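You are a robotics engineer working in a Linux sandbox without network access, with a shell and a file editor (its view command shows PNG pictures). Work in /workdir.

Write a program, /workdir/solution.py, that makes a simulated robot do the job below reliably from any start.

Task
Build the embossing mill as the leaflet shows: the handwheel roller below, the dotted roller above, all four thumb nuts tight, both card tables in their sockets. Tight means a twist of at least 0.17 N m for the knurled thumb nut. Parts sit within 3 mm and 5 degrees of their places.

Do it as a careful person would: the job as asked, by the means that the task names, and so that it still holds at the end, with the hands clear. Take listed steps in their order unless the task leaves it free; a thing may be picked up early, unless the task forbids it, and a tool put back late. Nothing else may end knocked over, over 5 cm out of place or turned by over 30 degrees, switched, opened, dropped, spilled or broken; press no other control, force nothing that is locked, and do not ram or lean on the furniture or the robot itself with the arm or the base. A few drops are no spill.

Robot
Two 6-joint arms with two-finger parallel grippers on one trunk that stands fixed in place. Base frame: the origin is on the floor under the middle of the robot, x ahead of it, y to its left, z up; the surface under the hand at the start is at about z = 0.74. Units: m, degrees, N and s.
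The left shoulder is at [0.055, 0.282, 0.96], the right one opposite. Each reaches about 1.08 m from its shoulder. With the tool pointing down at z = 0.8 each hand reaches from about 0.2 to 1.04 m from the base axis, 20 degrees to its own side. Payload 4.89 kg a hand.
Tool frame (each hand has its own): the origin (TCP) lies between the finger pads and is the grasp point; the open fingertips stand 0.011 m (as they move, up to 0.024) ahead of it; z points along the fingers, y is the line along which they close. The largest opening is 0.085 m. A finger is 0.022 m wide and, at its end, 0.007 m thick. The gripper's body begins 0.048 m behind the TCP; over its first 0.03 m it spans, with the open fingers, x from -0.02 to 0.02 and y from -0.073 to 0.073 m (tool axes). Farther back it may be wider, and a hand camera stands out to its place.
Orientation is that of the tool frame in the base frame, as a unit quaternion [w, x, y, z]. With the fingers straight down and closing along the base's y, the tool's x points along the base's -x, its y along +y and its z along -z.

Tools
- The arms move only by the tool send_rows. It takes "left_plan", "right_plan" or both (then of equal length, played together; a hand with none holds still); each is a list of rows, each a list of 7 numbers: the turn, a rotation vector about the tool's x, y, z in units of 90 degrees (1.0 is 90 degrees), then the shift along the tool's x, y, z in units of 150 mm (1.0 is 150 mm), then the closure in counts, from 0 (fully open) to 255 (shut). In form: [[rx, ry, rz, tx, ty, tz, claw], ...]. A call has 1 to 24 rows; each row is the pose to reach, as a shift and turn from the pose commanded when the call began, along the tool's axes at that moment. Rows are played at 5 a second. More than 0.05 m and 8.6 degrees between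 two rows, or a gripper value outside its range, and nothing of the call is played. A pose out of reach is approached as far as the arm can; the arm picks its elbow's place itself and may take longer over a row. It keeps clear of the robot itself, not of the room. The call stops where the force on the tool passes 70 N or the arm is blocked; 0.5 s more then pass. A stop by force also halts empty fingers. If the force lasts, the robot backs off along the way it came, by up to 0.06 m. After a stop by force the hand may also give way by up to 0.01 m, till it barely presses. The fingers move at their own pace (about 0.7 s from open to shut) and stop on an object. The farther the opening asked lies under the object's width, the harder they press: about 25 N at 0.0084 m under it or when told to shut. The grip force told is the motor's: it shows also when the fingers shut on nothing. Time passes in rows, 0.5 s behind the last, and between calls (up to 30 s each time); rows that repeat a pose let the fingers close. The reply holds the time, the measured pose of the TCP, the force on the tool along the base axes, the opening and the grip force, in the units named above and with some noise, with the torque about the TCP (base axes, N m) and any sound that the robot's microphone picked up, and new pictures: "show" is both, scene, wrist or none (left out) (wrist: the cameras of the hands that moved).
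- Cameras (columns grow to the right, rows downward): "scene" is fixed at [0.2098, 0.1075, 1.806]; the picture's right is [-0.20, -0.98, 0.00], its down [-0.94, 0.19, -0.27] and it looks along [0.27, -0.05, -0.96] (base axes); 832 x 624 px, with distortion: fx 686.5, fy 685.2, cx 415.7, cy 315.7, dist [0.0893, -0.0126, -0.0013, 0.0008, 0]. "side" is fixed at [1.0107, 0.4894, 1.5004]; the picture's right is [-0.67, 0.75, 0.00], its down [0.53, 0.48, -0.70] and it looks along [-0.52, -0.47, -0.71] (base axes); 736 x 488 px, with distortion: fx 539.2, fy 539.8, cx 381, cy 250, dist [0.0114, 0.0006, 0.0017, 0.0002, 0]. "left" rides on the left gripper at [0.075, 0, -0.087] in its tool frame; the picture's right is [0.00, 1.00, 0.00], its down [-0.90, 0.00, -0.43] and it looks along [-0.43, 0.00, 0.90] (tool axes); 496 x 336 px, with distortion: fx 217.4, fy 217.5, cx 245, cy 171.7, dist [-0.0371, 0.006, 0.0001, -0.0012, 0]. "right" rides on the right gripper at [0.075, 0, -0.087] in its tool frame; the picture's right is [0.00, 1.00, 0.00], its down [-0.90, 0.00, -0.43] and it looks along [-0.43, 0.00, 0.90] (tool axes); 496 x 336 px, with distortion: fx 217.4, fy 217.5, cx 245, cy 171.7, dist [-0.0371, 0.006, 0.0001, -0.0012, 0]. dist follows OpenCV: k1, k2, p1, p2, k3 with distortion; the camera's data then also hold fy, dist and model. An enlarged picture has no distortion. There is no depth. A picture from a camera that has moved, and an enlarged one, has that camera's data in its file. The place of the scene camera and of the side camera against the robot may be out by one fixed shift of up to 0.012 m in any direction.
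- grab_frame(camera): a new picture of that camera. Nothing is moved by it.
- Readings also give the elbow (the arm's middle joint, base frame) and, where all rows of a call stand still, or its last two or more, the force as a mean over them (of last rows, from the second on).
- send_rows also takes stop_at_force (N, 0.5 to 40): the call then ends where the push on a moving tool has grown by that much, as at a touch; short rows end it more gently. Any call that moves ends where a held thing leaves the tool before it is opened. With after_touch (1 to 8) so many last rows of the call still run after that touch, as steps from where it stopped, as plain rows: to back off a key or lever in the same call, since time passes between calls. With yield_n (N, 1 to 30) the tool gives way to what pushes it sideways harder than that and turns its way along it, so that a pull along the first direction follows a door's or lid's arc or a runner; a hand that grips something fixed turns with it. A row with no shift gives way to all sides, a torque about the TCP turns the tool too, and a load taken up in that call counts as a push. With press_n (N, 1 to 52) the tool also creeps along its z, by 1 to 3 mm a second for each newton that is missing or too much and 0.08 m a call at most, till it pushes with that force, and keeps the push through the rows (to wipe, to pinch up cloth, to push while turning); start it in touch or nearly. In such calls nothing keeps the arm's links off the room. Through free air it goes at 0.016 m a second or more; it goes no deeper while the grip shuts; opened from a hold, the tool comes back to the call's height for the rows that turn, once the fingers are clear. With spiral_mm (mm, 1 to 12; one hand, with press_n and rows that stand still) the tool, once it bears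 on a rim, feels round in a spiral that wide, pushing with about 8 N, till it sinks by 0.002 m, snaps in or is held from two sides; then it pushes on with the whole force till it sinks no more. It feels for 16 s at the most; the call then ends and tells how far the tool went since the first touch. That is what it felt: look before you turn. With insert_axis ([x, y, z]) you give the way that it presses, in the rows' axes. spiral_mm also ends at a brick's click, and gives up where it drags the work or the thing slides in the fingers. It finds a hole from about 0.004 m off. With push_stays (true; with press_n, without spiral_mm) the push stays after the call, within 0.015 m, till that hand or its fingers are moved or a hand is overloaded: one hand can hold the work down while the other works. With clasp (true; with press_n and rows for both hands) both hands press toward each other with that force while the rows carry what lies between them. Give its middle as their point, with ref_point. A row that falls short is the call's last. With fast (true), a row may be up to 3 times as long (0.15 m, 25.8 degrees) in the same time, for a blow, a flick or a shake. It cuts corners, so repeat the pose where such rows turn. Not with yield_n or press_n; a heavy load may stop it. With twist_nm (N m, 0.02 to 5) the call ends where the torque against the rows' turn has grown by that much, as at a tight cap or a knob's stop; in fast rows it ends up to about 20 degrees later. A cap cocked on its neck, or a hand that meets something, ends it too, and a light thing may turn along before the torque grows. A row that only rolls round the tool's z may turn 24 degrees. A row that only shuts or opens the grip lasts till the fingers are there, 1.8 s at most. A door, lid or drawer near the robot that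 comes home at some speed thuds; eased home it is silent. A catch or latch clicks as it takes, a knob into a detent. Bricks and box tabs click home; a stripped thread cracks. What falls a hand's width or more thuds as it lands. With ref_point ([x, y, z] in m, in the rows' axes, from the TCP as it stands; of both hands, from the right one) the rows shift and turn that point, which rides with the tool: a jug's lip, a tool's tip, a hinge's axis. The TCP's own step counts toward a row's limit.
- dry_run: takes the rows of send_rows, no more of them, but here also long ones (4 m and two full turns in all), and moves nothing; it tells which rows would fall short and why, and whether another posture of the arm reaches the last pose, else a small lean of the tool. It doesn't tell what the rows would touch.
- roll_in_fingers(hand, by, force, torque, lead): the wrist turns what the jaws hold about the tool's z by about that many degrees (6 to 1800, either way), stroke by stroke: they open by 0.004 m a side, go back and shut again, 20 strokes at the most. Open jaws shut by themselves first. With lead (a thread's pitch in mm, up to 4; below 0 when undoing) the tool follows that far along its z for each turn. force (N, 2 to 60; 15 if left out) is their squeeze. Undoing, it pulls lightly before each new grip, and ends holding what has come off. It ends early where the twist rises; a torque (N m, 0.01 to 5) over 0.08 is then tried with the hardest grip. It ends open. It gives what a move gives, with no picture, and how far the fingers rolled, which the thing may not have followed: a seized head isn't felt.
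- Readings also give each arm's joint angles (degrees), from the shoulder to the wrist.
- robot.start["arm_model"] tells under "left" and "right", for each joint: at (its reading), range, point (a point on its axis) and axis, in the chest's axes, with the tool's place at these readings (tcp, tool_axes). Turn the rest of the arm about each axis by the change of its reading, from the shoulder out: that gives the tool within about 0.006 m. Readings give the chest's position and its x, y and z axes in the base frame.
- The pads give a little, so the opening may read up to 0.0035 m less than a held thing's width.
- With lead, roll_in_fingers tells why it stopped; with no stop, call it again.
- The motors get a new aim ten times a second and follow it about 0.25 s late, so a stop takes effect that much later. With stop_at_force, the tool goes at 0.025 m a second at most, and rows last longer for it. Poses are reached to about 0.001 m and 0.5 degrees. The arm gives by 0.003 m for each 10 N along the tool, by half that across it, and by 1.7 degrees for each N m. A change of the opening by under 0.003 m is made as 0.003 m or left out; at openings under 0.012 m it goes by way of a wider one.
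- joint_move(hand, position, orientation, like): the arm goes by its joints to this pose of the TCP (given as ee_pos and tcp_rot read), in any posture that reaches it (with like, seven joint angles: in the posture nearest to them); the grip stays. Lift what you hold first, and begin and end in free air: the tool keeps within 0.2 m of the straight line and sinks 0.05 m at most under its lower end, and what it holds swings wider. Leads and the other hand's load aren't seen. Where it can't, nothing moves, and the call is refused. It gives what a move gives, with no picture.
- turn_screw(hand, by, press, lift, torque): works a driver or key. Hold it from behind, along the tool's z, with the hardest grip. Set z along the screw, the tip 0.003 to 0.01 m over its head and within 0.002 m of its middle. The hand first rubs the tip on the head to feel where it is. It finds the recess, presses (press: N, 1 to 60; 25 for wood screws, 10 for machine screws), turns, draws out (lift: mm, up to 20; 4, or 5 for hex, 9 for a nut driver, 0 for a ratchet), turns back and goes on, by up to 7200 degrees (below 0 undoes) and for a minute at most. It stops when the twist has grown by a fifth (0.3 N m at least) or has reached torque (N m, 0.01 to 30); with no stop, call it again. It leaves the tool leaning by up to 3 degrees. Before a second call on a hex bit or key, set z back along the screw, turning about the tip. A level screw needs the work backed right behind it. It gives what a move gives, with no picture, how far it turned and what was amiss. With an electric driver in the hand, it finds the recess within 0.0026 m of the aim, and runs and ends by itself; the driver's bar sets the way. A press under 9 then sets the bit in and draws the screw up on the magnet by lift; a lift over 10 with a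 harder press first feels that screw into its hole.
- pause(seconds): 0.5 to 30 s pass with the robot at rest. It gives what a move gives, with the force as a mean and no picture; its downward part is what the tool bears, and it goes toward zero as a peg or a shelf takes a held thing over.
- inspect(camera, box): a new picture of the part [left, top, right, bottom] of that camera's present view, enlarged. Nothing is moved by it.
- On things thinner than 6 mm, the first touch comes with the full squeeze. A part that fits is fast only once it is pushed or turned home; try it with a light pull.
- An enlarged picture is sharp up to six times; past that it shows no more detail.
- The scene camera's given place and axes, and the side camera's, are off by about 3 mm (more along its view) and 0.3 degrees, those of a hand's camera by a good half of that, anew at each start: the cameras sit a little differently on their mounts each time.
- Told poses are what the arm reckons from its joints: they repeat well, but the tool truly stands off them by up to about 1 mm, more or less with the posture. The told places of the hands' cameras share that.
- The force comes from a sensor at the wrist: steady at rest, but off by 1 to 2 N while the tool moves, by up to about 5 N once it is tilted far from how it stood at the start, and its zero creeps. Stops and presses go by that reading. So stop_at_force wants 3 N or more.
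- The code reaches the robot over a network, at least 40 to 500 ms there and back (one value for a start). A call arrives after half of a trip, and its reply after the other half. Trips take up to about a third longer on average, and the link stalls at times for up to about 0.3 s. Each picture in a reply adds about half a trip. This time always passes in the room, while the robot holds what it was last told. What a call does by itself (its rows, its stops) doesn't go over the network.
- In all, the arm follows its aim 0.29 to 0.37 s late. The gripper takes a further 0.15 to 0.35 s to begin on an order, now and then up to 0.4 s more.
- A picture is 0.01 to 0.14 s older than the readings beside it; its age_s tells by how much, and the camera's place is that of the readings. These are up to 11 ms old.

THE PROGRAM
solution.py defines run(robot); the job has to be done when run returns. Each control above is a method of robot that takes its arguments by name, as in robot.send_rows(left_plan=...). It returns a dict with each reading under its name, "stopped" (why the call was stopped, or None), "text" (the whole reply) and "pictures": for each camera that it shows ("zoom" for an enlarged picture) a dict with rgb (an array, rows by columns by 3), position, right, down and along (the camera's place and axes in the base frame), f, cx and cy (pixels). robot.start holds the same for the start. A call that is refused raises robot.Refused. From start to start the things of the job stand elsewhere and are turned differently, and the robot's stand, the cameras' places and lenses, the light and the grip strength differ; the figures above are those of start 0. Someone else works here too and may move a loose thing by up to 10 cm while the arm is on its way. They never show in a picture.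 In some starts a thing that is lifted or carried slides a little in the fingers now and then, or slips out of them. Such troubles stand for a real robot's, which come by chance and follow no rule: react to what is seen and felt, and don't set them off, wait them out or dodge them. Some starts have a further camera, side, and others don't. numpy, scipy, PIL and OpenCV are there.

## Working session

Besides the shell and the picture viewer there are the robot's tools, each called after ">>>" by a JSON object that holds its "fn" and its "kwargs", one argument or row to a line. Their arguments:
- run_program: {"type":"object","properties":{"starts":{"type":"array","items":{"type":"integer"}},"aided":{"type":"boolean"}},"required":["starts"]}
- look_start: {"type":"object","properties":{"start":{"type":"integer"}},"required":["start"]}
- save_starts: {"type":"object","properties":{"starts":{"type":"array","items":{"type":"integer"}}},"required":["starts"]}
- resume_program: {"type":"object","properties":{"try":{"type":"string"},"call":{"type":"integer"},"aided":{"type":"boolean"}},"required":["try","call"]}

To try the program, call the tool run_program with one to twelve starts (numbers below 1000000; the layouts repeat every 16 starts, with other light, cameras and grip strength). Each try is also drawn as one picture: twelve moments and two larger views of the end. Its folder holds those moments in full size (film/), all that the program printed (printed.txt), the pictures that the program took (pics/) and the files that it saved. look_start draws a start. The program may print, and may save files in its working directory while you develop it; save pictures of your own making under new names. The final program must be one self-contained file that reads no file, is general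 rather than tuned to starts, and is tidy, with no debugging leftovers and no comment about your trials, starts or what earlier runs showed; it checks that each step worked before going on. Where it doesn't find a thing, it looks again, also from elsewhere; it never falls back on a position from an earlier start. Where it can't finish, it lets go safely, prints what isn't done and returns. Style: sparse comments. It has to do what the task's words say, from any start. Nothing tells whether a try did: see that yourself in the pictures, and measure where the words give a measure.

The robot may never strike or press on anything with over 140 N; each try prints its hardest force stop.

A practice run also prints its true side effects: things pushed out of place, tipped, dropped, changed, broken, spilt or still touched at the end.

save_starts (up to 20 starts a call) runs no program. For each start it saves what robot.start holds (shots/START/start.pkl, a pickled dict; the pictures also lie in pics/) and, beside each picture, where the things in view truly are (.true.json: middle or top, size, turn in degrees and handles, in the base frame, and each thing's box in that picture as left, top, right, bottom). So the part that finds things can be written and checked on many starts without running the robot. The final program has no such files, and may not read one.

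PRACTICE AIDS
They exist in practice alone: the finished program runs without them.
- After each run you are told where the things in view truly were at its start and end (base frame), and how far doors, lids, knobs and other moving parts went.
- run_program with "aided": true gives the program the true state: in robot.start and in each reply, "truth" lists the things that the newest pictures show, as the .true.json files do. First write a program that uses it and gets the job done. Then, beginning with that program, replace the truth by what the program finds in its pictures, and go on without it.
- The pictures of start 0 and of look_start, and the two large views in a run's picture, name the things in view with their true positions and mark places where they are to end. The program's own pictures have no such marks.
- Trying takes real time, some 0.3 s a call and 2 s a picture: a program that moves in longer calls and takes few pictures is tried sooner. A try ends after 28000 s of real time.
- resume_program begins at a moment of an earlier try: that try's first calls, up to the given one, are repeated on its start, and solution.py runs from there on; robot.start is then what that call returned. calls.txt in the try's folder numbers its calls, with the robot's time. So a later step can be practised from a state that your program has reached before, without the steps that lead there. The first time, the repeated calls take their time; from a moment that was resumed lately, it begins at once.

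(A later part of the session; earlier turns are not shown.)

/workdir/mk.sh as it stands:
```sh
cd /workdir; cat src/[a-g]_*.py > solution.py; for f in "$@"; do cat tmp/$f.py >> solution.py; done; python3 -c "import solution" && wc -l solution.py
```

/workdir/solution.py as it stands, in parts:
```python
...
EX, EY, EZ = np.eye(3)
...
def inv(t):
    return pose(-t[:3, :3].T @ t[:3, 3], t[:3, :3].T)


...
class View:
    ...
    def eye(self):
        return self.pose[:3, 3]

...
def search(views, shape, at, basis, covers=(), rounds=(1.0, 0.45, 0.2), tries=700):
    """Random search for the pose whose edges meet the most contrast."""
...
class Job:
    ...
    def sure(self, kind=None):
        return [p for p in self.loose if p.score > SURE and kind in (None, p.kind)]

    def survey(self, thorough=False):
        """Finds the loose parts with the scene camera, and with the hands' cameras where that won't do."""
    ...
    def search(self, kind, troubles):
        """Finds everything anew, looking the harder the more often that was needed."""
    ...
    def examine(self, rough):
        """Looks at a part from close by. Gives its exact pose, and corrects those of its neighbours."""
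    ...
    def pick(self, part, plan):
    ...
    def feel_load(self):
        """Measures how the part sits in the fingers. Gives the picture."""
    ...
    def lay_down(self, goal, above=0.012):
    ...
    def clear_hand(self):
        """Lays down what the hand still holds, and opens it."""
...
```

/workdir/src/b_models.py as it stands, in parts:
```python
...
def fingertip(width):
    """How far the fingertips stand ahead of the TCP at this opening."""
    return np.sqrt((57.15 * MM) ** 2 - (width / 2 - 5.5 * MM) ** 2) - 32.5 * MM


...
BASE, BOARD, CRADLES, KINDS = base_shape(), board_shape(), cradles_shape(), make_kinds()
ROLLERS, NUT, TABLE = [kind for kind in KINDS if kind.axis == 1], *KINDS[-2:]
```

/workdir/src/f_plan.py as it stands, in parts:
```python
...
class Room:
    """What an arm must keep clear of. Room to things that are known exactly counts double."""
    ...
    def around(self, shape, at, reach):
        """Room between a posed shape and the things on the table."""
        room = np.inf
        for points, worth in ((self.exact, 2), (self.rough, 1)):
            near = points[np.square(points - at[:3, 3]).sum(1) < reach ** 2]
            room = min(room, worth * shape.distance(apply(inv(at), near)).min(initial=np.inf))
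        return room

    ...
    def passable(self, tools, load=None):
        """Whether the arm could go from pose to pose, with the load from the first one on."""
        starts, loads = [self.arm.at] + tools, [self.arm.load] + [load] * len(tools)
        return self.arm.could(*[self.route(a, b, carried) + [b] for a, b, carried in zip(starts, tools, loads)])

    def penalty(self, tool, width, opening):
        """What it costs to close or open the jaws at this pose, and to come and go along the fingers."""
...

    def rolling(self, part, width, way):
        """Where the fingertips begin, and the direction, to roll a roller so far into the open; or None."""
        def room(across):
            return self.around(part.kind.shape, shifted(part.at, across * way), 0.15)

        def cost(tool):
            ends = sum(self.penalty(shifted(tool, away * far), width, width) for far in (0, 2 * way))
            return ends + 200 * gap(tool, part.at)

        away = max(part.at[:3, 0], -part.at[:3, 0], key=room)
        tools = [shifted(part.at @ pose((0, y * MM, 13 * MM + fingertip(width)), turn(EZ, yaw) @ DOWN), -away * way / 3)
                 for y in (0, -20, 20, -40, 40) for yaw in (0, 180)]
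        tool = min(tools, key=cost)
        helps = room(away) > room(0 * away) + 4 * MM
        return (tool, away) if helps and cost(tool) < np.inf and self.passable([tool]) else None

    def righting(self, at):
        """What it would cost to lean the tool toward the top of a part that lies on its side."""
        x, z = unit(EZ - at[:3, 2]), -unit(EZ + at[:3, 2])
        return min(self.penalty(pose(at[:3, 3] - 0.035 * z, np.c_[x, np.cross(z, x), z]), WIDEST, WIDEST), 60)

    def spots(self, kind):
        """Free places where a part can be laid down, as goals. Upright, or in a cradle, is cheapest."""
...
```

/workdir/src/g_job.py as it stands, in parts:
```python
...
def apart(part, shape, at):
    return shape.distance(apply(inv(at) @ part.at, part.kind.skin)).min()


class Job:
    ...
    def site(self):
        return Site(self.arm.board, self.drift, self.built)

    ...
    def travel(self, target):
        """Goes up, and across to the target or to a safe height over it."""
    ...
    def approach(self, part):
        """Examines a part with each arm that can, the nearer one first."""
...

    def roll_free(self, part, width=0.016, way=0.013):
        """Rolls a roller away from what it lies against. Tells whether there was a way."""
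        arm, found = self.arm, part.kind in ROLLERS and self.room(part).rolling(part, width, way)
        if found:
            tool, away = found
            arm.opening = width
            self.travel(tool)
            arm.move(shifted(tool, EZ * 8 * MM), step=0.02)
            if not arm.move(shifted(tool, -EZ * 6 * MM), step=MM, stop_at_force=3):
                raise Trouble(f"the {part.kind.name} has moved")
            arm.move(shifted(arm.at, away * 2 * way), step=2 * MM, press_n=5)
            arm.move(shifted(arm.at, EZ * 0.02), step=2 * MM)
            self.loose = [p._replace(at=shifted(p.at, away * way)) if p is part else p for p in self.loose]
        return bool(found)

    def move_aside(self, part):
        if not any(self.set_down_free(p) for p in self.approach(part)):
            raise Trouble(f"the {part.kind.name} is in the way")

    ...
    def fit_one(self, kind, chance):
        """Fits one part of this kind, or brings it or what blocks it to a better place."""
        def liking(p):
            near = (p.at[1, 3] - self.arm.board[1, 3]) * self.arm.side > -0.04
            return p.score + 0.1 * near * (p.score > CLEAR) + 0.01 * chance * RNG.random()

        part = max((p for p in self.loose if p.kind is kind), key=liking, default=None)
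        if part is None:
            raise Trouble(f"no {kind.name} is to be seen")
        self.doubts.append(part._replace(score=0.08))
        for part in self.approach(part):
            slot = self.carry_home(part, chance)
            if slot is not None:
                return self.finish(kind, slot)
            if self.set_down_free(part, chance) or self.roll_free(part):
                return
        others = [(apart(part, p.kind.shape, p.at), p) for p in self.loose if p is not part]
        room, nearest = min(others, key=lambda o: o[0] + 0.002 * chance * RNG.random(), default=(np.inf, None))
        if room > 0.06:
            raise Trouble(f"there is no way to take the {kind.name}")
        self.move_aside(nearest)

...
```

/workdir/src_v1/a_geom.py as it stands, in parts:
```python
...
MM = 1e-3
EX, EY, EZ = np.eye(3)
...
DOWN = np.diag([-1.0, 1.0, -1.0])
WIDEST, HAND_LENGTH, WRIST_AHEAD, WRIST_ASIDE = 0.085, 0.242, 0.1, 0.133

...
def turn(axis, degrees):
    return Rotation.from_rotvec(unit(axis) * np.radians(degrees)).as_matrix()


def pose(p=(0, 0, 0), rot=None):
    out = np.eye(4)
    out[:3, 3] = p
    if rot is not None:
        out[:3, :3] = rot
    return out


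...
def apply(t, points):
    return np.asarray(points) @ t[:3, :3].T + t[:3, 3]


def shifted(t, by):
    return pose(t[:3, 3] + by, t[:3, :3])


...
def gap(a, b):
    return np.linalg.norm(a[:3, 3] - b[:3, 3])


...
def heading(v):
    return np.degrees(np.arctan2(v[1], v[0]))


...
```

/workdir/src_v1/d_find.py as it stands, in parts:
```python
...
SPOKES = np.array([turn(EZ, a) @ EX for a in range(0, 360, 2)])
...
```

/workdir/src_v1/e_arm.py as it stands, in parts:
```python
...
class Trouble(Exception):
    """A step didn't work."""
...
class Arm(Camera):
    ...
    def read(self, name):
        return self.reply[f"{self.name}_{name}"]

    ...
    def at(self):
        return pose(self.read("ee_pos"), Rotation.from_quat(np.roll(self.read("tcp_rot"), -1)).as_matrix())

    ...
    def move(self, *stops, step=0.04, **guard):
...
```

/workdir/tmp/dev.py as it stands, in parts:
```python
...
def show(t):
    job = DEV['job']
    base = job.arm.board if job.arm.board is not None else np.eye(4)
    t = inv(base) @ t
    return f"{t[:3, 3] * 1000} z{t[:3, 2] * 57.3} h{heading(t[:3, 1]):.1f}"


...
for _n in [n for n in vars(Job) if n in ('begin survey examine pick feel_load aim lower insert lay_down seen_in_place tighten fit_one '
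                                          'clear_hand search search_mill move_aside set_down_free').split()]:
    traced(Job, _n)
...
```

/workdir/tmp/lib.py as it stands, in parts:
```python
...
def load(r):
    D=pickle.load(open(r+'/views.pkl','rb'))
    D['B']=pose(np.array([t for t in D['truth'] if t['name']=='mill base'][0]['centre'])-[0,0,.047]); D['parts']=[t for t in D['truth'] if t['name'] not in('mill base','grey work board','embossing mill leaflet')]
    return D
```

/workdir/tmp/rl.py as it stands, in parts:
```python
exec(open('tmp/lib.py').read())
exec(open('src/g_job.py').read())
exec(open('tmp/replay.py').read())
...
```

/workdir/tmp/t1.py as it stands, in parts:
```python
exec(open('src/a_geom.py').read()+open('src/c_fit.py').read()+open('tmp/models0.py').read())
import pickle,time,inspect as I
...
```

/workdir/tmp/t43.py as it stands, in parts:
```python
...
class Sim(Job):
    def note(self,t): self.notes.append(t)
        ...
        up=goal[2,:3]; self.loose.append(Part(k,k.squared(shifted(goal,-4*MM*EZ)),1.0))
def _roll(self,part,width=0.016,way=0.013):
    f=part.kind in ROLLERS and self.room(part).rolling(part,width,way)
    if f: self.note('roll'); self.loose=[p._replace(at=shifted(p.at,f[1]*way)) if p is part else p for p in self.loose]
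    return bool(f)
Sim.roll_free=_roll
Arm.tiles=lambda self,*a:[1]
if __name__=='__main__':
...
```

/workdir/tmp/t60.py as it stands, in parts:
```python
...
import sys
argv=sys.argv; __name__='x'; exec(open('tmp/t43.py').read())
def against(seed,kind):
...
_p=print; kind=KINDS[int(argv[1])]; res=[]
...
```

```bash
cd /workdir && export OMP_NUM_THREADS=1; sed -i 's/    print=lambda \*a:None\n//' tmp/t60.py; cat > tmp/t61.py <<'E'
import sys; sys.argv=['x','5','0','0']; exec(open('tmp/t60.py').read())
for seed in range(24):
    base,built,part=against(seed,NUT); _p(seed,base[:2,3],((part.at[:3,3]-base[:3,3])*1e3).round(),'up',part.at[2,:3].round(1),'z',part.at[:3,2].round(1))
E
timeout 100 python3 tmp/t61.py | head -30; (timeout 300 python3 tmp/t60.py 5 1 6 v > tmp/o5.txt 2>&1 ) & (timeout 300 python3 tmp/t60.py 5 6 14 v > tmp/o6.txt 2>&1) ; wait; cat tmp/o5.txt tmp/o6.txt | cut -c1-130 | head -70
```

```text
thumb nut 0 of 0
0 [0.682 0.04 ] [-78. -13.   9.] up [ 0.  -0.6  0.8] z [ 0.  -0.6  0.8]
1 [0.582 0.04 ] [77. 39.  6.] up [ 0.  0. -1.] z [-0. -0. -1.]
2 [0.682 0.04 ] [-76. -27.   6.] up [0. 0. 1.] z [0. 0. 1.]
3 [ 0.682 -0.01 ] [-76.   3.   6.] up [0. 0. 1.] z [0. 0. 1.]
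4 [0.632 0.09 ] [ 15. 102.   6.] up [0. 0. 1.] z [0. 0. 1.]
5 [0.632 0.09 ] [ 77. -14.   6.] up [0. 0. 1.] z [0. 0. 1.]
6 [0.582 0.04 ] [  21. -117.    9.] up [ 0.  -0.6  0.8] z [ 0.6 -0.   0.8]
7 [0.682 0.04 ] [76. 45.  6.] up [0. 0. 1.] z [0. 0. 1.]
8 [0.632 0.04 ] [  -7. -101.    6.] up [ 0.  0. -1.] z [-0.  0. -1.]
9 [0.582 0.09 ] [-79. -43.   6.] up [0. 0. 1.] z [0. 0. 1.]
10 [0.632 0.09 ] [-78.  44.   6.] up [0. 0. 1.] z [0. 0. 1.]
11 [ 0.482 -0.01 ] [-51. 100.   6.] up [0. 0. 1.] z [0. 0. 1.]
12 [0.632 0.04 ] [-76. -20.   6.] up [ 0.  0. -1.] z [-0. -0. -1.]
13 [0.682 0.09 ] [78. 54.  6.] up [0. 0. 1.] z [0. 0. 1.]
14 [0.482 0.09 ] [-79. -31.   6.] up [0. 0. 1.] z [0. 0. 1.]
15 [0.682 0.04 ] [-77. -26.   6.] up [ 0.  0. -1.] z [-0. -0. -1.]
16 [0.582 0.04 ] [-45. 103.   9.] up [ 0.  -0.6  0.8] z [ 0.6 -0.   0.8]
17 [0.632 0.09 ] [-78. -13.   6.] up [0. 0. 1.] z [0. 0. 1.]
18 [0.682 0.04 ] [-78. -17.  11.] up [ 0. -1.  0.] z [ 0. -1.  0.]
19 [0.582 0.04 ] [78. 34.  6.] up [ 0.  0. -1.] z [-0. -0. -1.]
20 [0.682 0.04 ] [-80.  48.   9.] up [ 0.  -0.6  0.8] z [0.  0.6 0.8]
21 [0.532 0.09 ] [  58. -101.    6.] up [0. 0. 1.] z [0. 0. 1.]
22 [0.632 0.04 ] [-78. -42.   6.] up [0. 0. 1.] z [0. 0. 1.]
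23 [0.482 0.04 ] [-36. -96.  11.] up [ 0. -1.  0.] z [-0.1 -1.   0. ]
1 [0.582 0.04 ] ok [77. 39.  6.] up [ 0.  0. -1.] h-179 lay:thumb lay:thumb 37s
2 [0.682 0.04 ] ok [-76. -27.   6.] up [0. 0. 1.] h-54  6s
3 [ 0.682 -0.01 ] ok [-76.   3.   6.] up [0. 0. 1.] h90  3s
4 [0.632 0.09 ] ok [ 15. 102.   6.] up [0. 0. 1.] h-51  5s
5 [0.632 0.09 ] ok [ 77. -14.   6.] up [0. 0. 1.] h109  2s
thumb nut 5 of 5
6 [0.582 0.04 ] FAIL [  21. -117.    9.] up [ 0.  -0.6  0.8] h-0 T T 257s
7 [0.682 0.04 ] ok [76. 45.  6.] up [0. 0. 1.] h-162  2s
```

```bash
cd /workdir && python3 - <<'E'
def sub(f,a,b):
    s=open(f).read(); assert s.count(a)==1,(f,a,s.count(a)); open(f,'w').write(s.replace(a,b))
def cut(f,a,b,new):
    s=open(f).read(); i=s.index(a); j=s.index(b,i); open(f,'w').write(s[:i]+new+s[j:])
cut('src/f_plan.py','    def rolling(self','    def righting(self','''    def dragging(self, part):
        """A tool pose that touches a part's top, and a shift that takes the part into the open; or None."""
        def room(by):
            return self.around(part.kind.shape, shifted(part.at, by), 0.15)

        def cost(start):
            return sum(self.penalty(shifted(start, k * shift), NARROW, NARROW) for k in (0, 2)) + 200 * gap(start, part.at)

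        skin = apply(part.at, part.kind.skin)
        ways, tops = SPOKES[::15], skin[skin[:, 2] > skin[:, 2].max() - 1.5 * MM]
        if part.kind in ROLLERS:
            ways = np.outer((1, -1), part.at[:3, 0])
            tops = [apply(part.at, (0, y * MM, 13 * MM)) for y in range(-40, 41, 20)]
        shift = max(0.013 * ways, key=room)
        tool = min((pose(top - shift / 3 + EZ * fingertip(NARROW), turn(EZ, heading(shift) + yaw) @ DOWN)
                    for top in tops for yaw in (0, 180)), key=cost)
        helps = room(shift) > room(0 * shift) + 4 * MM
        return (tool, shift) if helps and cost(tool) < np.inf and self.passable([tool]) else None

''')
sub('src/a_geom.py','WIDEST, HAND_LENGTH, WRIST_AHEAD, WRIST_ASIDE = 0.085, 0.242, 0.1, 0.133','NARROW, WIDEST, HAND_LENGTH, WRIST_AHEAD, WRIST_ASIDE = 0.002, 0.085, 0.242, 0.1, 0.133')
cut('src/g_job.py','    def roll_free(self','    def move_aside(self','''    def drag_free(self, part):
        """Rolls or drags a part under the fingertips, away from what it lies against. Tells whether there was a way."""
        arm, way = self.arm, self.room(part).dragging(part)
        if way:
            (tool, shift), arm.opening = way, NARROW
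            self.travel(tool)
            arm.move(shifted(tool, EZ * 8 * MM), step=0.02)
            if not arm.move(shifted(tool, -EZ * 6 * MM), step=MM, stop_at_force=3):
                raise Trouble(f"the {part.kind.name} has moved")
            arm.move(shifted(arm.at, 2 * shift), step=2 * MM, press_n=5)
            arm.move(shifted(arm.at, EZ * 0.02), step=2 * MM)
            self.loose = [p._replace(at=shifted(p.at, shift)) if p is part else p for p in self.loose]
        return bool(way)

''')
sub('src/g_job.py',' or self.roll_free(part):',':')
sub('src/g_job.py','''        if room > 0.06:
            raise Trouble(f"there is no way to take the {kind.name}")
''','''        wedged = min(apart(part, *solid) for solid in self.site.solids) < min(room + 5 * MM, 0.02)
        if wedged and any(self.drag_free(p) for p in self.approach(part)):
            return
        if room > 0.06:
            raise Trouble(f"there is no way to take the {kind.name}")
''')
cut('tmp/t43.py','def _roll','Arm.tiles=','''def _roll(self,part):
    f=self.room(part).dragging(part)
    if f: self.note('drag'); self.loose=[p._replace(at=shifted(p.at,f[1])) if p is part else p for p in self.loose]
    return bool(f)
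Sim.drag_free=_roll
''')
sub('tmp/dev.py','move_aside set_down_free','move_aside set_down_free drag_free')
E
cat > tmp/t61.py <<'E'
import sys; sys.argv=['x','5','0','0']; exec(open('tmp/t60.py').read())
for kind,seeds in ((NUT,(0,6,8,16,18,20,23)),(KINDS[3],(1,3,7,8,9,14)),(KINDS[1],(1,3,6,8,9))):
  for seed in seeds:
    base,built,part=against(seed,kind); job=Sim(R); job.built=built; job.loose=[part]; out=[]
    for a in job.arms:
        a.board=base; job.arm=a; t0=time.time(); w=job.room(part).dragging(part)
        out.append(None if w is None else (((w[0][:3,3]-part.at[:3,3])*1e3).round().tolist(),(w[1]*1e3).round().tolist()))
    _p(kind.name,seed,((part.at[:3,3]-base[:3,3])*1e3).round(),part.at[:3,2].round(1),out,round(time.time()-t0,1))
E
OMP_NUM_THREADS=1 timeout 300 python3 tmp/t61.py | cut -c1-220| head -30; awk 'length>120' src/*.py
```

```text
thumb nut 0 of 0
thumb nut 0 [-78. -13.   9.] [ 0.  -0.6  0.8] [([-2.0, 2.0, 35.0], [-13.0, 0.0, 0.0]), ([-2.0, 2.0, 35.0], [-13.0, 0.0, 0.0])] 1.1
thumb nut 6 [  21. -117.    9.] [ 0.6 -0.   0.8] [None, None] 0.5
thumb nut 8 [  -7. -101.    6.] [-0.  0. -1.] [None, None] 0.2
thumb nut 16 [-45. 103.   9.] [ 0.6 -0.   0.8] [([-2.0, 2.0, 35.0], [0.0, 13.0, 0.0]), ([-2.0, 2.0, 35.0], [0.0, 13.0, 0.0])] 0.8
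thumb nut 18 [-78. -17.  11.] [ 0. -1.  0.] [([1.0, 0.0, 35.0], [-13.0, 0.0, 0.0]), ([1.0, 0.0, 35.0], [-13.0, 0.0, 0.0])] 3.0
thumb nut 20 [-80.  48.   9.] [0.  0.6 0.8] [([-2.0, -2.0, 35.0], [-13.0, 0.0, 0.0]), ([-2.0, -2.0, 35.0], [-13.0, 0.0, 0.0])] 0.8
thumb nut 23 [-36. -96.  11.] [-0.1 -1.   0. ] [None, None] 1.3
dotted roller 1 [-82.   9.  13.] [0. 0. 1.] [([4.0, 0.0, 37.0], [-13.0, -0.0, 0.0]), ([4.0, 0.0, 37.0], [-13.0, -0.0, 0.0])] 0.5
dotted roller 3 [-80.   8.  13.] [-0.  0.  1.] [([4.0, -0.0, 37.0], [-13.0, 0.0, -0.0]), ([4.0, -0.0, 37.0], [-13.0, 0.0, -0.0])] 0.6
dotted roller 7 [-45. 108.  13.] [0. 0. 1.] [([1.0, -4.0, 37.0], [-4.0, 12.0, 0.0]), ([1.0, -4.0, 37.0], [-4.0, 12.0, 0.0])] 0.5
dotted roller 8 [-84.  13.  13.] [0. 0. 1.] [([4.0, -0.0, 37.0], [-13.0, 1.0, 0.0]), ([4.0, -0.0, 37.0], [-13.0, 1.0, 0.0])] 0.6
dotted roller 9 [-83. -50.  13.] [0. 0. 1.] [([4.0, 0.0, 37.0], [-13.0, -1.0, 0.0]), ([4.0, 0.0, 37.0], [-13.0, -1.0, 0.0])] 0.5
dotted roller 14 [-81.  -6.  13.] [-0.  0.  1.] [([4.0, -0.0, 37.0], [-13.0, 0.0, -0.0]), ([4.0, -0.0, 37.0], [-13.0, 0.0, -0.0])] 0.5
handwheel roller 1 [-82.   9.  17.] [ 0.  -0.1  1. ] [([4.0, -1.0, 37.0], [-13.0, -0.0, 0.0]), ([4.0, -1.0, 37.0], [-13.0, -0.0, 0.0])] 0.5
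handwheel roller 3 [-80.   8.  17.] [0.  0.1 1. ] [([4.0, 1.0, 37.0], [-13.0, 0.0, -0.0]), ([4.0, 1.0, 37.0], [-13.0, 0.0, -0.0])] 0.5
handwheel roller 6 [  16. -106.   17.] [ 0.1 -0.   1. ] [([1.0, 4.0, 37.0], [-1.0, -13.0, 0.0]), ([1.0, 4.0, 37.0], [-1.0, -13.0, 0.0])] 0.5
handwheel roller 8 [-84.  13.  17.] [-0.  -0.1  1. ] [([4.0, -1.0, 37.0], [-13.0, 1.0, 0.0]), ([4.0, -1.0, 37.0], [-13.0, 1.0, 0.0])] 0.5
handwheel roller 9 [-82. -50.  17.] [-0.   0.1  1. ] [([4.0, 1.0, 37.0], [-13.0, -1.0, 0.0]), ([4.0, 1.0, 37.0], [-13.0, -1.0, 0.0])] 0.5
            return sum(self.penalty(shifted(start, k * shift), NARROW, NARROW) for k in (0, 2)) + 200 * gap(start, part.at)
```

```bash
cd /workdir && python3 - <<'E'
def sub(f,a,b):
    s=open(f).read(); assert s.count(a)==1,(f,a,s.count(a)); open(f,'w').write(s.replace(a,b))
sub('src/f_plan.py','''            return sum(self.penalty(shifted(start, k * shift), NARROW, NARROW) for k in (0, 2)) + 200 * gap(start, part.at)
''','''            ends = start, shifted(start, 2 * shift)
            return sum(self.penalty(end, NARROW, NARROW) for end in ends) + 200 * gap(start, part.at)
''')
E
cat > tmp/ex_drag.py <<'E'


import os, re
_fit_all, _dragging = Job.fit_all, Room.dragging


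def forced(job, part, way):
    """drags a part in the given direction"""
    def dragging(room, p):
        around = room.around
        room.around = lambda shape, at, reach: (at[:3, 3] - p.at[:3, 3]) @ way if shape is p.kind.shape else around(shape, at, reach)
        return _dragging(room, p)
    Room.dragging = dragging
    try:
        for p in job.approach(part):
            if job.drag_free(p):
                q = job.examine(min(job.loose, key=lambda o: gap(o.at, p.at) + (o.kind is not p.kind)))
                print('dragged', p.kind.name, show(p.at), '->', show(q.at))
                return q
    finally:
        Room.dragging = _dragging
    raise Trouble('no drag')


def carry(job, part, goals):
    for part in job.approach(part):
        plan = job.room(part).plan(part.kind, part.at, goals(), part.kind.grasps)
        if plan:
            job.pick(part, plan)
            job.travel(plan.goal @ inv(job.arm.load.held))
            job.feel_load()
            job.lay_down(plan.goal)
            print('laid', part.kind.name, show(plan.goal))
            return job.loose[-1]
    raise Trouble('no way')


def mixed(job, kind):
    m = re.search(r'start(\d+)', os.getcwd())
    n = int(m.group(1)) if m else int(abs(job.scene.wide.eye[0]) * 1e4)
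    try:
        if kind in ROLLERS:
            part = job.sure(kind)[0]
            part = carry(job, part, lambda: job.room().spots(kind) + [(-19, shifted(part.at, 4 * MM * EZ))])
            z = 0.017 if kind is KINDS[3] else 0.027
            front = [(0, job.site.base @ pose((-0.0925, y, z), turn(EZ, a))) for y in (0, 0.02, -0.02, 0.04, -0.04) for a in (0, 180)]
            left = [(0, job.site.base @ pose((x, 0.119, z), turn(EZ, a))) for x in (-0.02, 0, 0.02) for a in (90, -90)]
            first = (n + (kind is KINDS[3])) % 2
            def goals():
                room = job.room(part)
                return [(c + 30 * (k != first), g) for k, gs in enumerate((front, left)) for c, g in gs if room.around(kind.shape, g, 0.15) > 2 * MM]
            part = carry(job, part, goals)
            rel = (inv(job.site.base) @ part.at)[:3, 3]
            forced(job, part, EX if rel[0] < -0.08 else -EY)
            log('MIXED')
            job.loose, job.doubts, job.cleared = [], [], []
            job.survey()
    except (Trouble, IndexError) as why:
        print('not mixed', kind.name, why)
        job.clear_hand()
        job.survey()
    if kind is KINDS[4]:
        for what in ('flat', 'side', 'block'):
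            try:
                k = kind if what == 'block' else NUT
                part = max(job.sure(k), key=lambda p: job.room(p).around(k.shape, p.at, 0.15) - (abs(p.at[2, 2]) < 0.9) - (p.at[0, 3] < job.site.board[0, 3] - 0.2))
                if what == 'side':
                    part = carry(job, part, lambda: [(c, g) for c, g in job.room().spots(k) if abs(g[2, 2]) < 0.5])
                forced(job, part, EY)
            except (Trouble, ValueError) as why:
                print('not dragged', what, why)
                job.clear_hand()
                job.survey()
        raise Trouble('end of test')
    _fit_all(job, kind)


Job.fit_all = mixed
E
./mk.sh dev ex_drag
```

```text
2013 solution.py
```

>>> {"fn": "run_program", "kwargs": {
  "starts": [280,281,283,284]
}}

```text
start 280: the program ran to its end; ended at 1551 s after 619 calls; force stops 0; side effects: none; picture: runs/031_start280/film.png
truly, at the start (base frame, m): lower bearing block middle [0.332, 0.101, 0.759], turned 1.0 degrees; lower bearing block middle [0.489, -0.351, 0.75], turned -91.0 degrees; spacer block middle [0.528, 0.401, 0.762], turned 17.0 degrees; spacer block middle [0.618, -0.109, 0.762], turned -174.0 degrees; bearing cap middle [0.652, 0.357, 0.754], turned 139.0 degrees; bearing cap middle [0.459, -0.246, 0.757], turned -166.0 degrees; handwheel roller middle [0.329, -0.134, 0.767], turned -77.0 degrees; dotted roller middle [0.387, 0.155, 0.775], turned -90.0 degrees; card table middle [0.505, 0.282, 0.772], turned 107.0 degrees; card table middle [0.604, -0.282, 0.772], turned 104.0 degrees; knurled thumb nut middle [0.441, 0.184, 0.755], turned -46.0 degrees; knurled thumb nut middle [0.337, 0.202, 0.755], turned 129.0 degrees; knurled thumb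 nut middle [0.413, 0.044, 0.755], turned -39.0 degrees; knurled thumb nut middle [0.542, -0.215, 0.755], turned -81.0 degrees; mill base middle [0.532, 0.04, 0.796], turned -90.0 degrees; grey work board middle [0.472, 0.04, 0.759], turned -90.0 degrees
truly, at the end (base frame, m): lower bearing block middle [0.532, 0.11, 0.776], turned 90.0 degrees; lower bearing block middle [0.532, -0.03, 0.776], turned -90.0 degrees; spacer block middle [0.532, 0.11, 0.8], turned 90.0 degrees; spacer block middle [0.532, -0.03, 0.8], turned 90.0 degrees; bearing cap middle [0.652, 0.357, 0.754], turned 140.0 degrees; bearing cap middle [0.456, -0.222, 0.757], turned -166.0 degrees; handwheel roller middle [0.532, 0.025, 0.786], turned -90.0 degrees; dotted roller middle [0.532, 0.039, 0.812], turned 90.0 degrees; card table middle [0.505, 0.282, 0.772], turned 107.0 degrees; card table middle [0.604, -0.282, 0.772], turned 104.0 degrees; knurled thumb nut middle [0.393, 0.341, 0.758], turned 12.0 degrees; knurled thumb nut middle [0.422, 0.176, 0.755], turned 147.0 degrees; knurled thumb nut middle [0.392, 0.32, 0.755], turned -43.0 degrees; knurled thumb nut middle [0.542, -0.215, 0.755], turned -81.0 degrees; embossing mill leaflet middle [0.789, -0.037, 0.873], turned -88.0 degrees
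laid handwheel roller [-145. -115.   30.] z[ 0.  -0.  57.3] h90.0
laid handwheel roller [-92.7 -40.   27. ] z[ 0.  -0.  57.3] h90.1
dragged handwheel roller [-93.2 -38.8  17. ] z[ 0.   3.6 57.2] h89.6 -> [-80.3 -38.9  17. ] z[-0.1  3.5 57.2] h92.5
laid dotted roller [-145. -115.   30.] z[-0.   0.  57.3] h-90.0
laid dotted roller [-20.  117.9  17.7] z[ 0.  -0.  57.3] h-180.0
not mixed dotted roller stopped in row 4 (left hand): the held thing left the tool; the commanded pose is now the measured one
stopped in row 4 (left hand): the held thing left the tool; the commanded pose is now the measured one; trying again
dragged thumb nut [-195.3  161.9    6.6] z[ 2.7  1.5 57.2] h27.9 -> [-199.6  172.     6.6] z[ 4.1  1.7 57.1] h22.2
laid thumb nut [-120.   120.    15.1] z[-28.6 -49.6   0. ] h131.7
dragged thumb nut [-118.3  117.7    9.4] z[-28.2 -49.9   0. ] h-48.3 -> [-109.6  136.2    7. ] z[ 1.4  2.6 57.2] h61.1
dragged bearing cap [ -73.1 -286.4    9. ] z[ 0.   0.  57.3] h-166.3 -> [ -76.6 -262.4    9.2] z[ 0.   0.  57.3] h-165.9
stopped: end of test
not done: bearing cap, bearing cap, thumb nut, thumb nut, thumb nut, thumb nut, card table, card table
clock 1550.5 calls 619

start 281: the program ran to its end; ended at 2616 s after 939 calls; force stops 0; side effects: none; picture: runs/031_start281/film.png
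truly, at the start (base frame, m): lower bearing block middle [0.387, 0.298, 0.759], turned 26.0 degrees; lower bearing block middle [0.528, -0.256, 0.759], turned 85.0 degrees; spacer block middle [0.236, 0.146, 0.753], turned -4.0 degrees; spacer block middle [0.452, -0.227, 0.762], turned -13.0 degrees; bearing cap middle [0.516, 0.163, 0.757], turned 17.0 degrees; bearing cap middle [0.27, -0.226, 0.757], turned 162.0 degrees; handwheel roller middle [0.337, -0.141, 0.775], turned -90.0 degrees; dotted roller middle [0.337, 0.105, 0.775], turned -90.0 degrees; card table middle [0.58, 0.346, 0.772], turned 93.0 degrees; card table middle [0.565, -0.354, 0.772], turned 126.0 degrees; knurled thumb nut middle [0.6, 0.252, 0.746], turned 178.0 degrees; knurled thumb nut middle [0.48, 0.256, 0.755], turned -26.0 degrees; knurled thumb nut middle [0.372, -0.343, 0.755], turned -32.0 degrees; knurled thumb nut middle [0.57, -0.049, 0.755], turned 0.0 degrees; embossing mill leaflet middle [0.748, -0.027, 0.873], turned -83.0 degrees; mill base middle [0.482, -0.01, 0.796], turned -90.0 degrees
truly, at the end (base frame, m): lower bearing block middle [0.482, 0.06, 0.776], turned 90.0 degrees; lower bearing block middle [0.482, -0.08, 0.776], turned 90.0 degrees; spacer block middle [0.236, 0.146, 0.753], turned -4.0 degrees; spacer block middle [0.452, -0.227, 0.762], turned -13.0 degrees; bearing cap middle [0.382, 0.27, 0.757], turned 90.0 degrees; bearing cap middle [0.27, -0.226, 0.757], turned 162.0 degrees; handwheel roller middle [0.496, 0.099, 0.767], turned -2.0 degrees; dotted roller middle [0.337, -0.124, 0.775], turned -90.0 degrees; card table middle [0.58, 0.346, 0.772], turned 93.0 degrees; card table middle [0.565, -0.354, 0.772], turned 126.0 degrees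; knurled thumb nut middle [0.6, 0.252, 0.746], turned 178.0 degrees; knurled thumb nut middle [0.48, 0.256, 0.755], turned -26.0 degrees; knurled thumb nut middle [0.372, -0.343, 0.755], turned -32.0 degrees; knurled thumb nut middle [0.57, -0.049, 0.755], turned 0.0 degrees; mill base middle [0.482, -0.01, 0.796], turned -90.0 degrees; grey work board middle [0.422, -0.01, 0.759], turned -90.0 degrees
laid handwheel roller [-147.5 -113.7   29.5] z[ 0.  -1.5 57.3] h90.1
laid handwheel roller [  0.  119.2  27. ] z[ 0.   0.  57.3] h-179.9
dragged handwheel roller [ -2.1 119.6  15.8] z[-3.8 -0.  57.2] h-179.5 -> [ -1.7 109.2  16.2] z[-3.3  0.1 57.2] h178.3
there is no way to take the handwheel roller; trying again
there is no way to take the handwheel roller; trying again
there is no way to take the handwheel roller; trying again
there is no way to take the handwheel roller; trying again
there is no way to take the handwheel roller; trying again
there is no way to take the handwheel roller; trying again
there is no way to take the handwheel roller; trying again
there is no way to take the handwheel roller; trying again
there is no way to take the handwheel roller; trying again
there is no way to take the handwheel roller; trying again
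there is no way to take the handwheel roller; trying again
(DEV['rec'])
    ~~~~^^^^^^^^^^^^
  File "solution.py", line 1776, in run
    step()
    ~~~~^^
  File "solution.py", line 1764, in build
    self.fit_all(kind)
    ~~~~~~~~~~~~^^^^^^
  File "solution.py", line 2010, in mixed
    _fit_all(job, kind)
    ~~~~~~~~^^^^^^^^^^^
  File "solution.py", line 1738, in fit_all
    self.search(kind, troubles)
    ~~~~~~~~~~~^^^^^^^^^^^^^^^^
  File "solution.py", line 1918, in _limited
    raise Abort('too many troubles')
<run_path>.Abort: too many troubles

clock 2616.1 calls 939

start 283: the program ran to its end; ended at 2271 s after 857 calls; force stops 0; side effects: none; picture: runs/031_start283/film.png
truly, at the start (base frame, m): lower bearing block middle [0.452, 0.295, 0.759], turned -90.0 degrees; lower bearing block middle [0.456, -0.324, 0.759], turned -174.0 degrees; spacer block middle [0.554, 0.244, 0.762], turned -135.0 degrees; spacer block middle [0.489, -0.179, 0.762], turned -40.0 degrees; bearing cap middle [0.376, 0.343, 0.757], turned -15.0 degrees; bearing cap middle [0.36, -0.239, 0.757], turned 93.0 degrees; handwheel roller middle [0.337, -0.091, 0.775], turned -90.0 degrees; dotted roller middle [0.337, 0.155, 0.775], turned -90.0 degrees; card table middle [0.512, 0.412, 0.772], turned 116.0 degrees; card table middle [0.604, -0.293, 0.769], turned 147.0 degrees; knurled thumb nut middle [0.469, 0.25, 0.755], turned 39.0 degrees; knurled thumb nut middle [0.281, 0.118, 0.755], turned -129.0 degrees; knurled thumb nut middle [0.325, 0.043, 0.755], turned -2.0 degrees; knurled thumb nut middle [0.265, -0.069, 0.755], turned 176.0 degrees; embossing mill leaflet middle [0.728, 0.112, 0.873], turned -87.0 degrees; mill base middle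 [0.482, 0.04, 0.796], turned -90.0 degrees
truly, at the end (base frame, m): lower bearing block middle [0.482, 0.11, 0.776], turned -90.0 degrees; lower bearing block middle [0.482, -0.03, 0.776], turned -90.0 degrees; spacer block middle [0.514, 0.288, 0.762], turned -155.0 degrees; spacer block middle [0.489, -0.179, 0.762], turned -40.0 degrees; bearing cap middle [0.376, 0.343, 0.757], turned -15.0 degrees; bearing cap middle [0.36, -0.239, 0.757], turned 93.0 degrees; handwheel roller middle [0.495, 0.144, 0.766], turned -3.0 degrees; dotted roller middle [0.337, -0.074, 0.775], turned 90.0 degrees; card table middle [0.512, 0.412, 0.772], turned 116.0 degrees; card table middle [0.604, -0.293, 0.769], turned 147.0 degrees; knurled thumb nut middle [0.469, 0.25, 0.755], turned 39.0 degrees; knurled thumb nut middle [0.281, 0.118, 0.755], turned -129.0 degrees; knurled thumb nut middle [0.325, 0.043, 0.755], turned -2.0 degrees; knurled thumb nut middle [0.265, -0.069, 0.755], turned 176.0 degrees; mill base middle [0.482, 0.04, 0.796], turned -90.0 degrees; grey work board middle [0.422, 0.04, 0.759], turned -90.0 degrees
stopped in row 5 (right hand): the held thing left the tool; the commanded pose is now the measured one; trying again
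laid handwheel roller [-143.5 -114.4   24.3] z[ 0.   4.3 57.1] h88.8
laid handwheel roller [ -0.2 119.2  27. ] z[-0.  -0.  57.3] h-179.9
dragged handwheel roller [ -2.4 118.5  16.3] z[-3.8  0.1 57.2] h179.5 -> [ -2.9 104.3  16.3] z[-3.2  0.2 57.2] h177.4
stopped in row 7 (left hand): the held thing left the tool; the commanded pose is now the measured one; trying again
there is no way to take the handwheel roller; trying again
there is no way to take the handwheel roller; trying again
there is no way to take the handwheel roller; trying again
there is no way to take the handwheel roller; trying again
there is no way to take the handwheel roller; trying again
there is no way to take the handwheel roller; trying again
no handwheel roller is to be seen; trying again
there is no way to take the handwheel roller; trying again
there is no way to take the handwheel roller; trying again
(DEV['rec'])
    ~~~~^^^^^^^^^^^^
  File "solution.py", line 1776, in run
    step()
    ~~~~^^
  File "solution.py", line 1764, in build
    self.fit_all(kind)
    ~~~~~~~~~~~~^^^^^^
  File "solution.py", line 2010, in mixed
    _fit_all(job, kind)
    ~~~~~~~~^^^^^^^^^^^
  File "solution.py", line 1738, in fit_all
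    self.search(kind, troubles)
    ~~~~~~~~~~~^^^^^^^^^^^^^^^^
  File "solution.py", line 1918, in _limited
    raise Abort('too many troubles')
<run_path>.Abort: too many troubles

clock 2270.9 calls 857

start 284: the program ran to its end; ended at 2554 s after 1032 calls; force stops 0; side effects: none; picture: runs/031_start284/film.png
truly, at the start (base frame, m): lower bearing block middle [0.571, 0.205, 0.759], turned -179.0 degrees; lower bearing block middle [0.46, -0.18, 0.759], turned 173.0 degrees; spacer block middle [0.275, -0.017, 0.75], turned 9.0 degrees; spacer block middle [0.515, -0.188, 0.762], turned 26.0 degrees; bearing cap middle [0.502, 0.24, 0.757], turned -90.0 degrees; bearing cap middle [0.436, -0.284, 0.757], turned 104.0 degrees; handwheel roller middle [0.33, 0.199, 0.767], turned 90.0 degrees; dotted roller middle [0.387, 0.155, 0.775], turned -90.0 degrees; card table middle [0.6, 0.353, 0.772], turned -117.0 degrees; card table middle [0.328, -0.154, 0.772], turned -44.0 degrees; knurled thumb nut middle [0.446, 0.336, 0.755], turned -37.0 degrees; knurled thumb nut middle [0.43, 0.23, 0.755], turned 150.0 degrees; knurled thumb nut middle [0.387, -0.041, 0.755], turned 91.0 degrees; knurled thumb nut middle [0.632, -0.234, 0.755], turned -96.0 degrees; mill base middle [0.532, 0.04, 0.796], turned -90.0 degrees; embossing mill leaflet middle [0.772, 0.106, 0.873], turned -87.0 degrees
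truly, at the end (base frame, m): lower bearing block middle [0.532, 0.11, 0.776], turned -90.0 degrees; lower bearing block middle [0.531, -0.03, 0.776], turned 90.0 degrees; spacer block middle [0.532, 0.11, 0.8], turned 90.0 degrees; spacer block middle [0.532, -0.03, 0.8], turned 90.0 degrees; bearing cap middle [0.502, 0.24, 0.757], turned -90.0 degrees; bearing cap middle [0.436, -0.284, 0.757], turned 104.0 degrees; handwheel roller middle [0.532, 0.023, 0.786], turned -90.0 degrees; dotted roller middle [0.552, 0.152, 0.762], turned 180.0 degrees; card table middle [0.6, 0.353, 0.772], turned -117.0 degrees; card table middle [0.328, -0.154, 0.772], turned -44.0 degrees; knurled thumb nut middle [0.446, 0.336, 0.755], turned -37.0 degrees; knurled thumb nut middle [0.43, 0.23, 0.755], turned 150.0 degrees; knurled thumb nut middle [0.387, -0.041, 0.755], turned 91.0 degrees; knurled thumb nut middle [0.632, -0.234, 0.755], turned -96.0 degrees; mill base middle [0.532, 0.04, 0.796], turned -90.0 degrees; grey work board middle [0.472, 0.04, 0.759], turned -90.0 degrees
laid handwheel roller [-204.6  141.8   21.7] z[ 0.  -2.  57.3] h-89.2
laid handwheel roller [-92.3 -19.8  27. ] z[-0.   0.  57.3] h90.0
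dragged handwheel roller [-92.  -20.9  16. ] z[ 0.   3.5 57.2] h89.8 -> [-79.1 -20.6  17. ] z[-0.2  3.5 57.2] h92.7
laid dotted roller [-144.7  115.6   30.7] z[-0.  -0.2 57.3] h90.1
laid dotted roller [ 20.  118.9  17. ] z[-0.   0.  57.3] h0.0
not mixed dotted roller no drag
there is no way to take the dotted roller; trying again
there is no way to take the dotted roller; trying again
there is no way to take the dotted roller; trying again
there is no way to take the dotted roller; trying again
there is no way to take the dotted roller; trying again
there is no way to take the dotted roller; trying again
there is no way to take the dotted roller; trying again
there is no way to take the dotted roller; trying again
there is no way to take the dotted roller; trying again
there is no way to take the dotted roller; trying again
there is no way to take the dotted roller; trying again
(DEV['rec'])
    ~~~~^^^^^^^^^^^^
  File "solution.py", line 1776, in run
    step()
    ~~~~^^
  File "solution.py", line 1764, in build
    self.fit_all(kind)
    ~~~~~~~~~~~~^^^^^^
  File "solution.py", line 2010, in mixed
    _fit_all(job, kind)
    ~~~~~~~~^^^^^^^^^^^
  File "solution.py", line 1738, in fit_all
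    self.search(kind, troubles)
    ~~~~~~~~~~~^^^^^^^^^^^^^^^^
  File "solution.py", line 1918, in _limited
    raise Abort('too many troubles')
<run_path>.Abort: too many troubles

clock 2553.4 calls 1032
```

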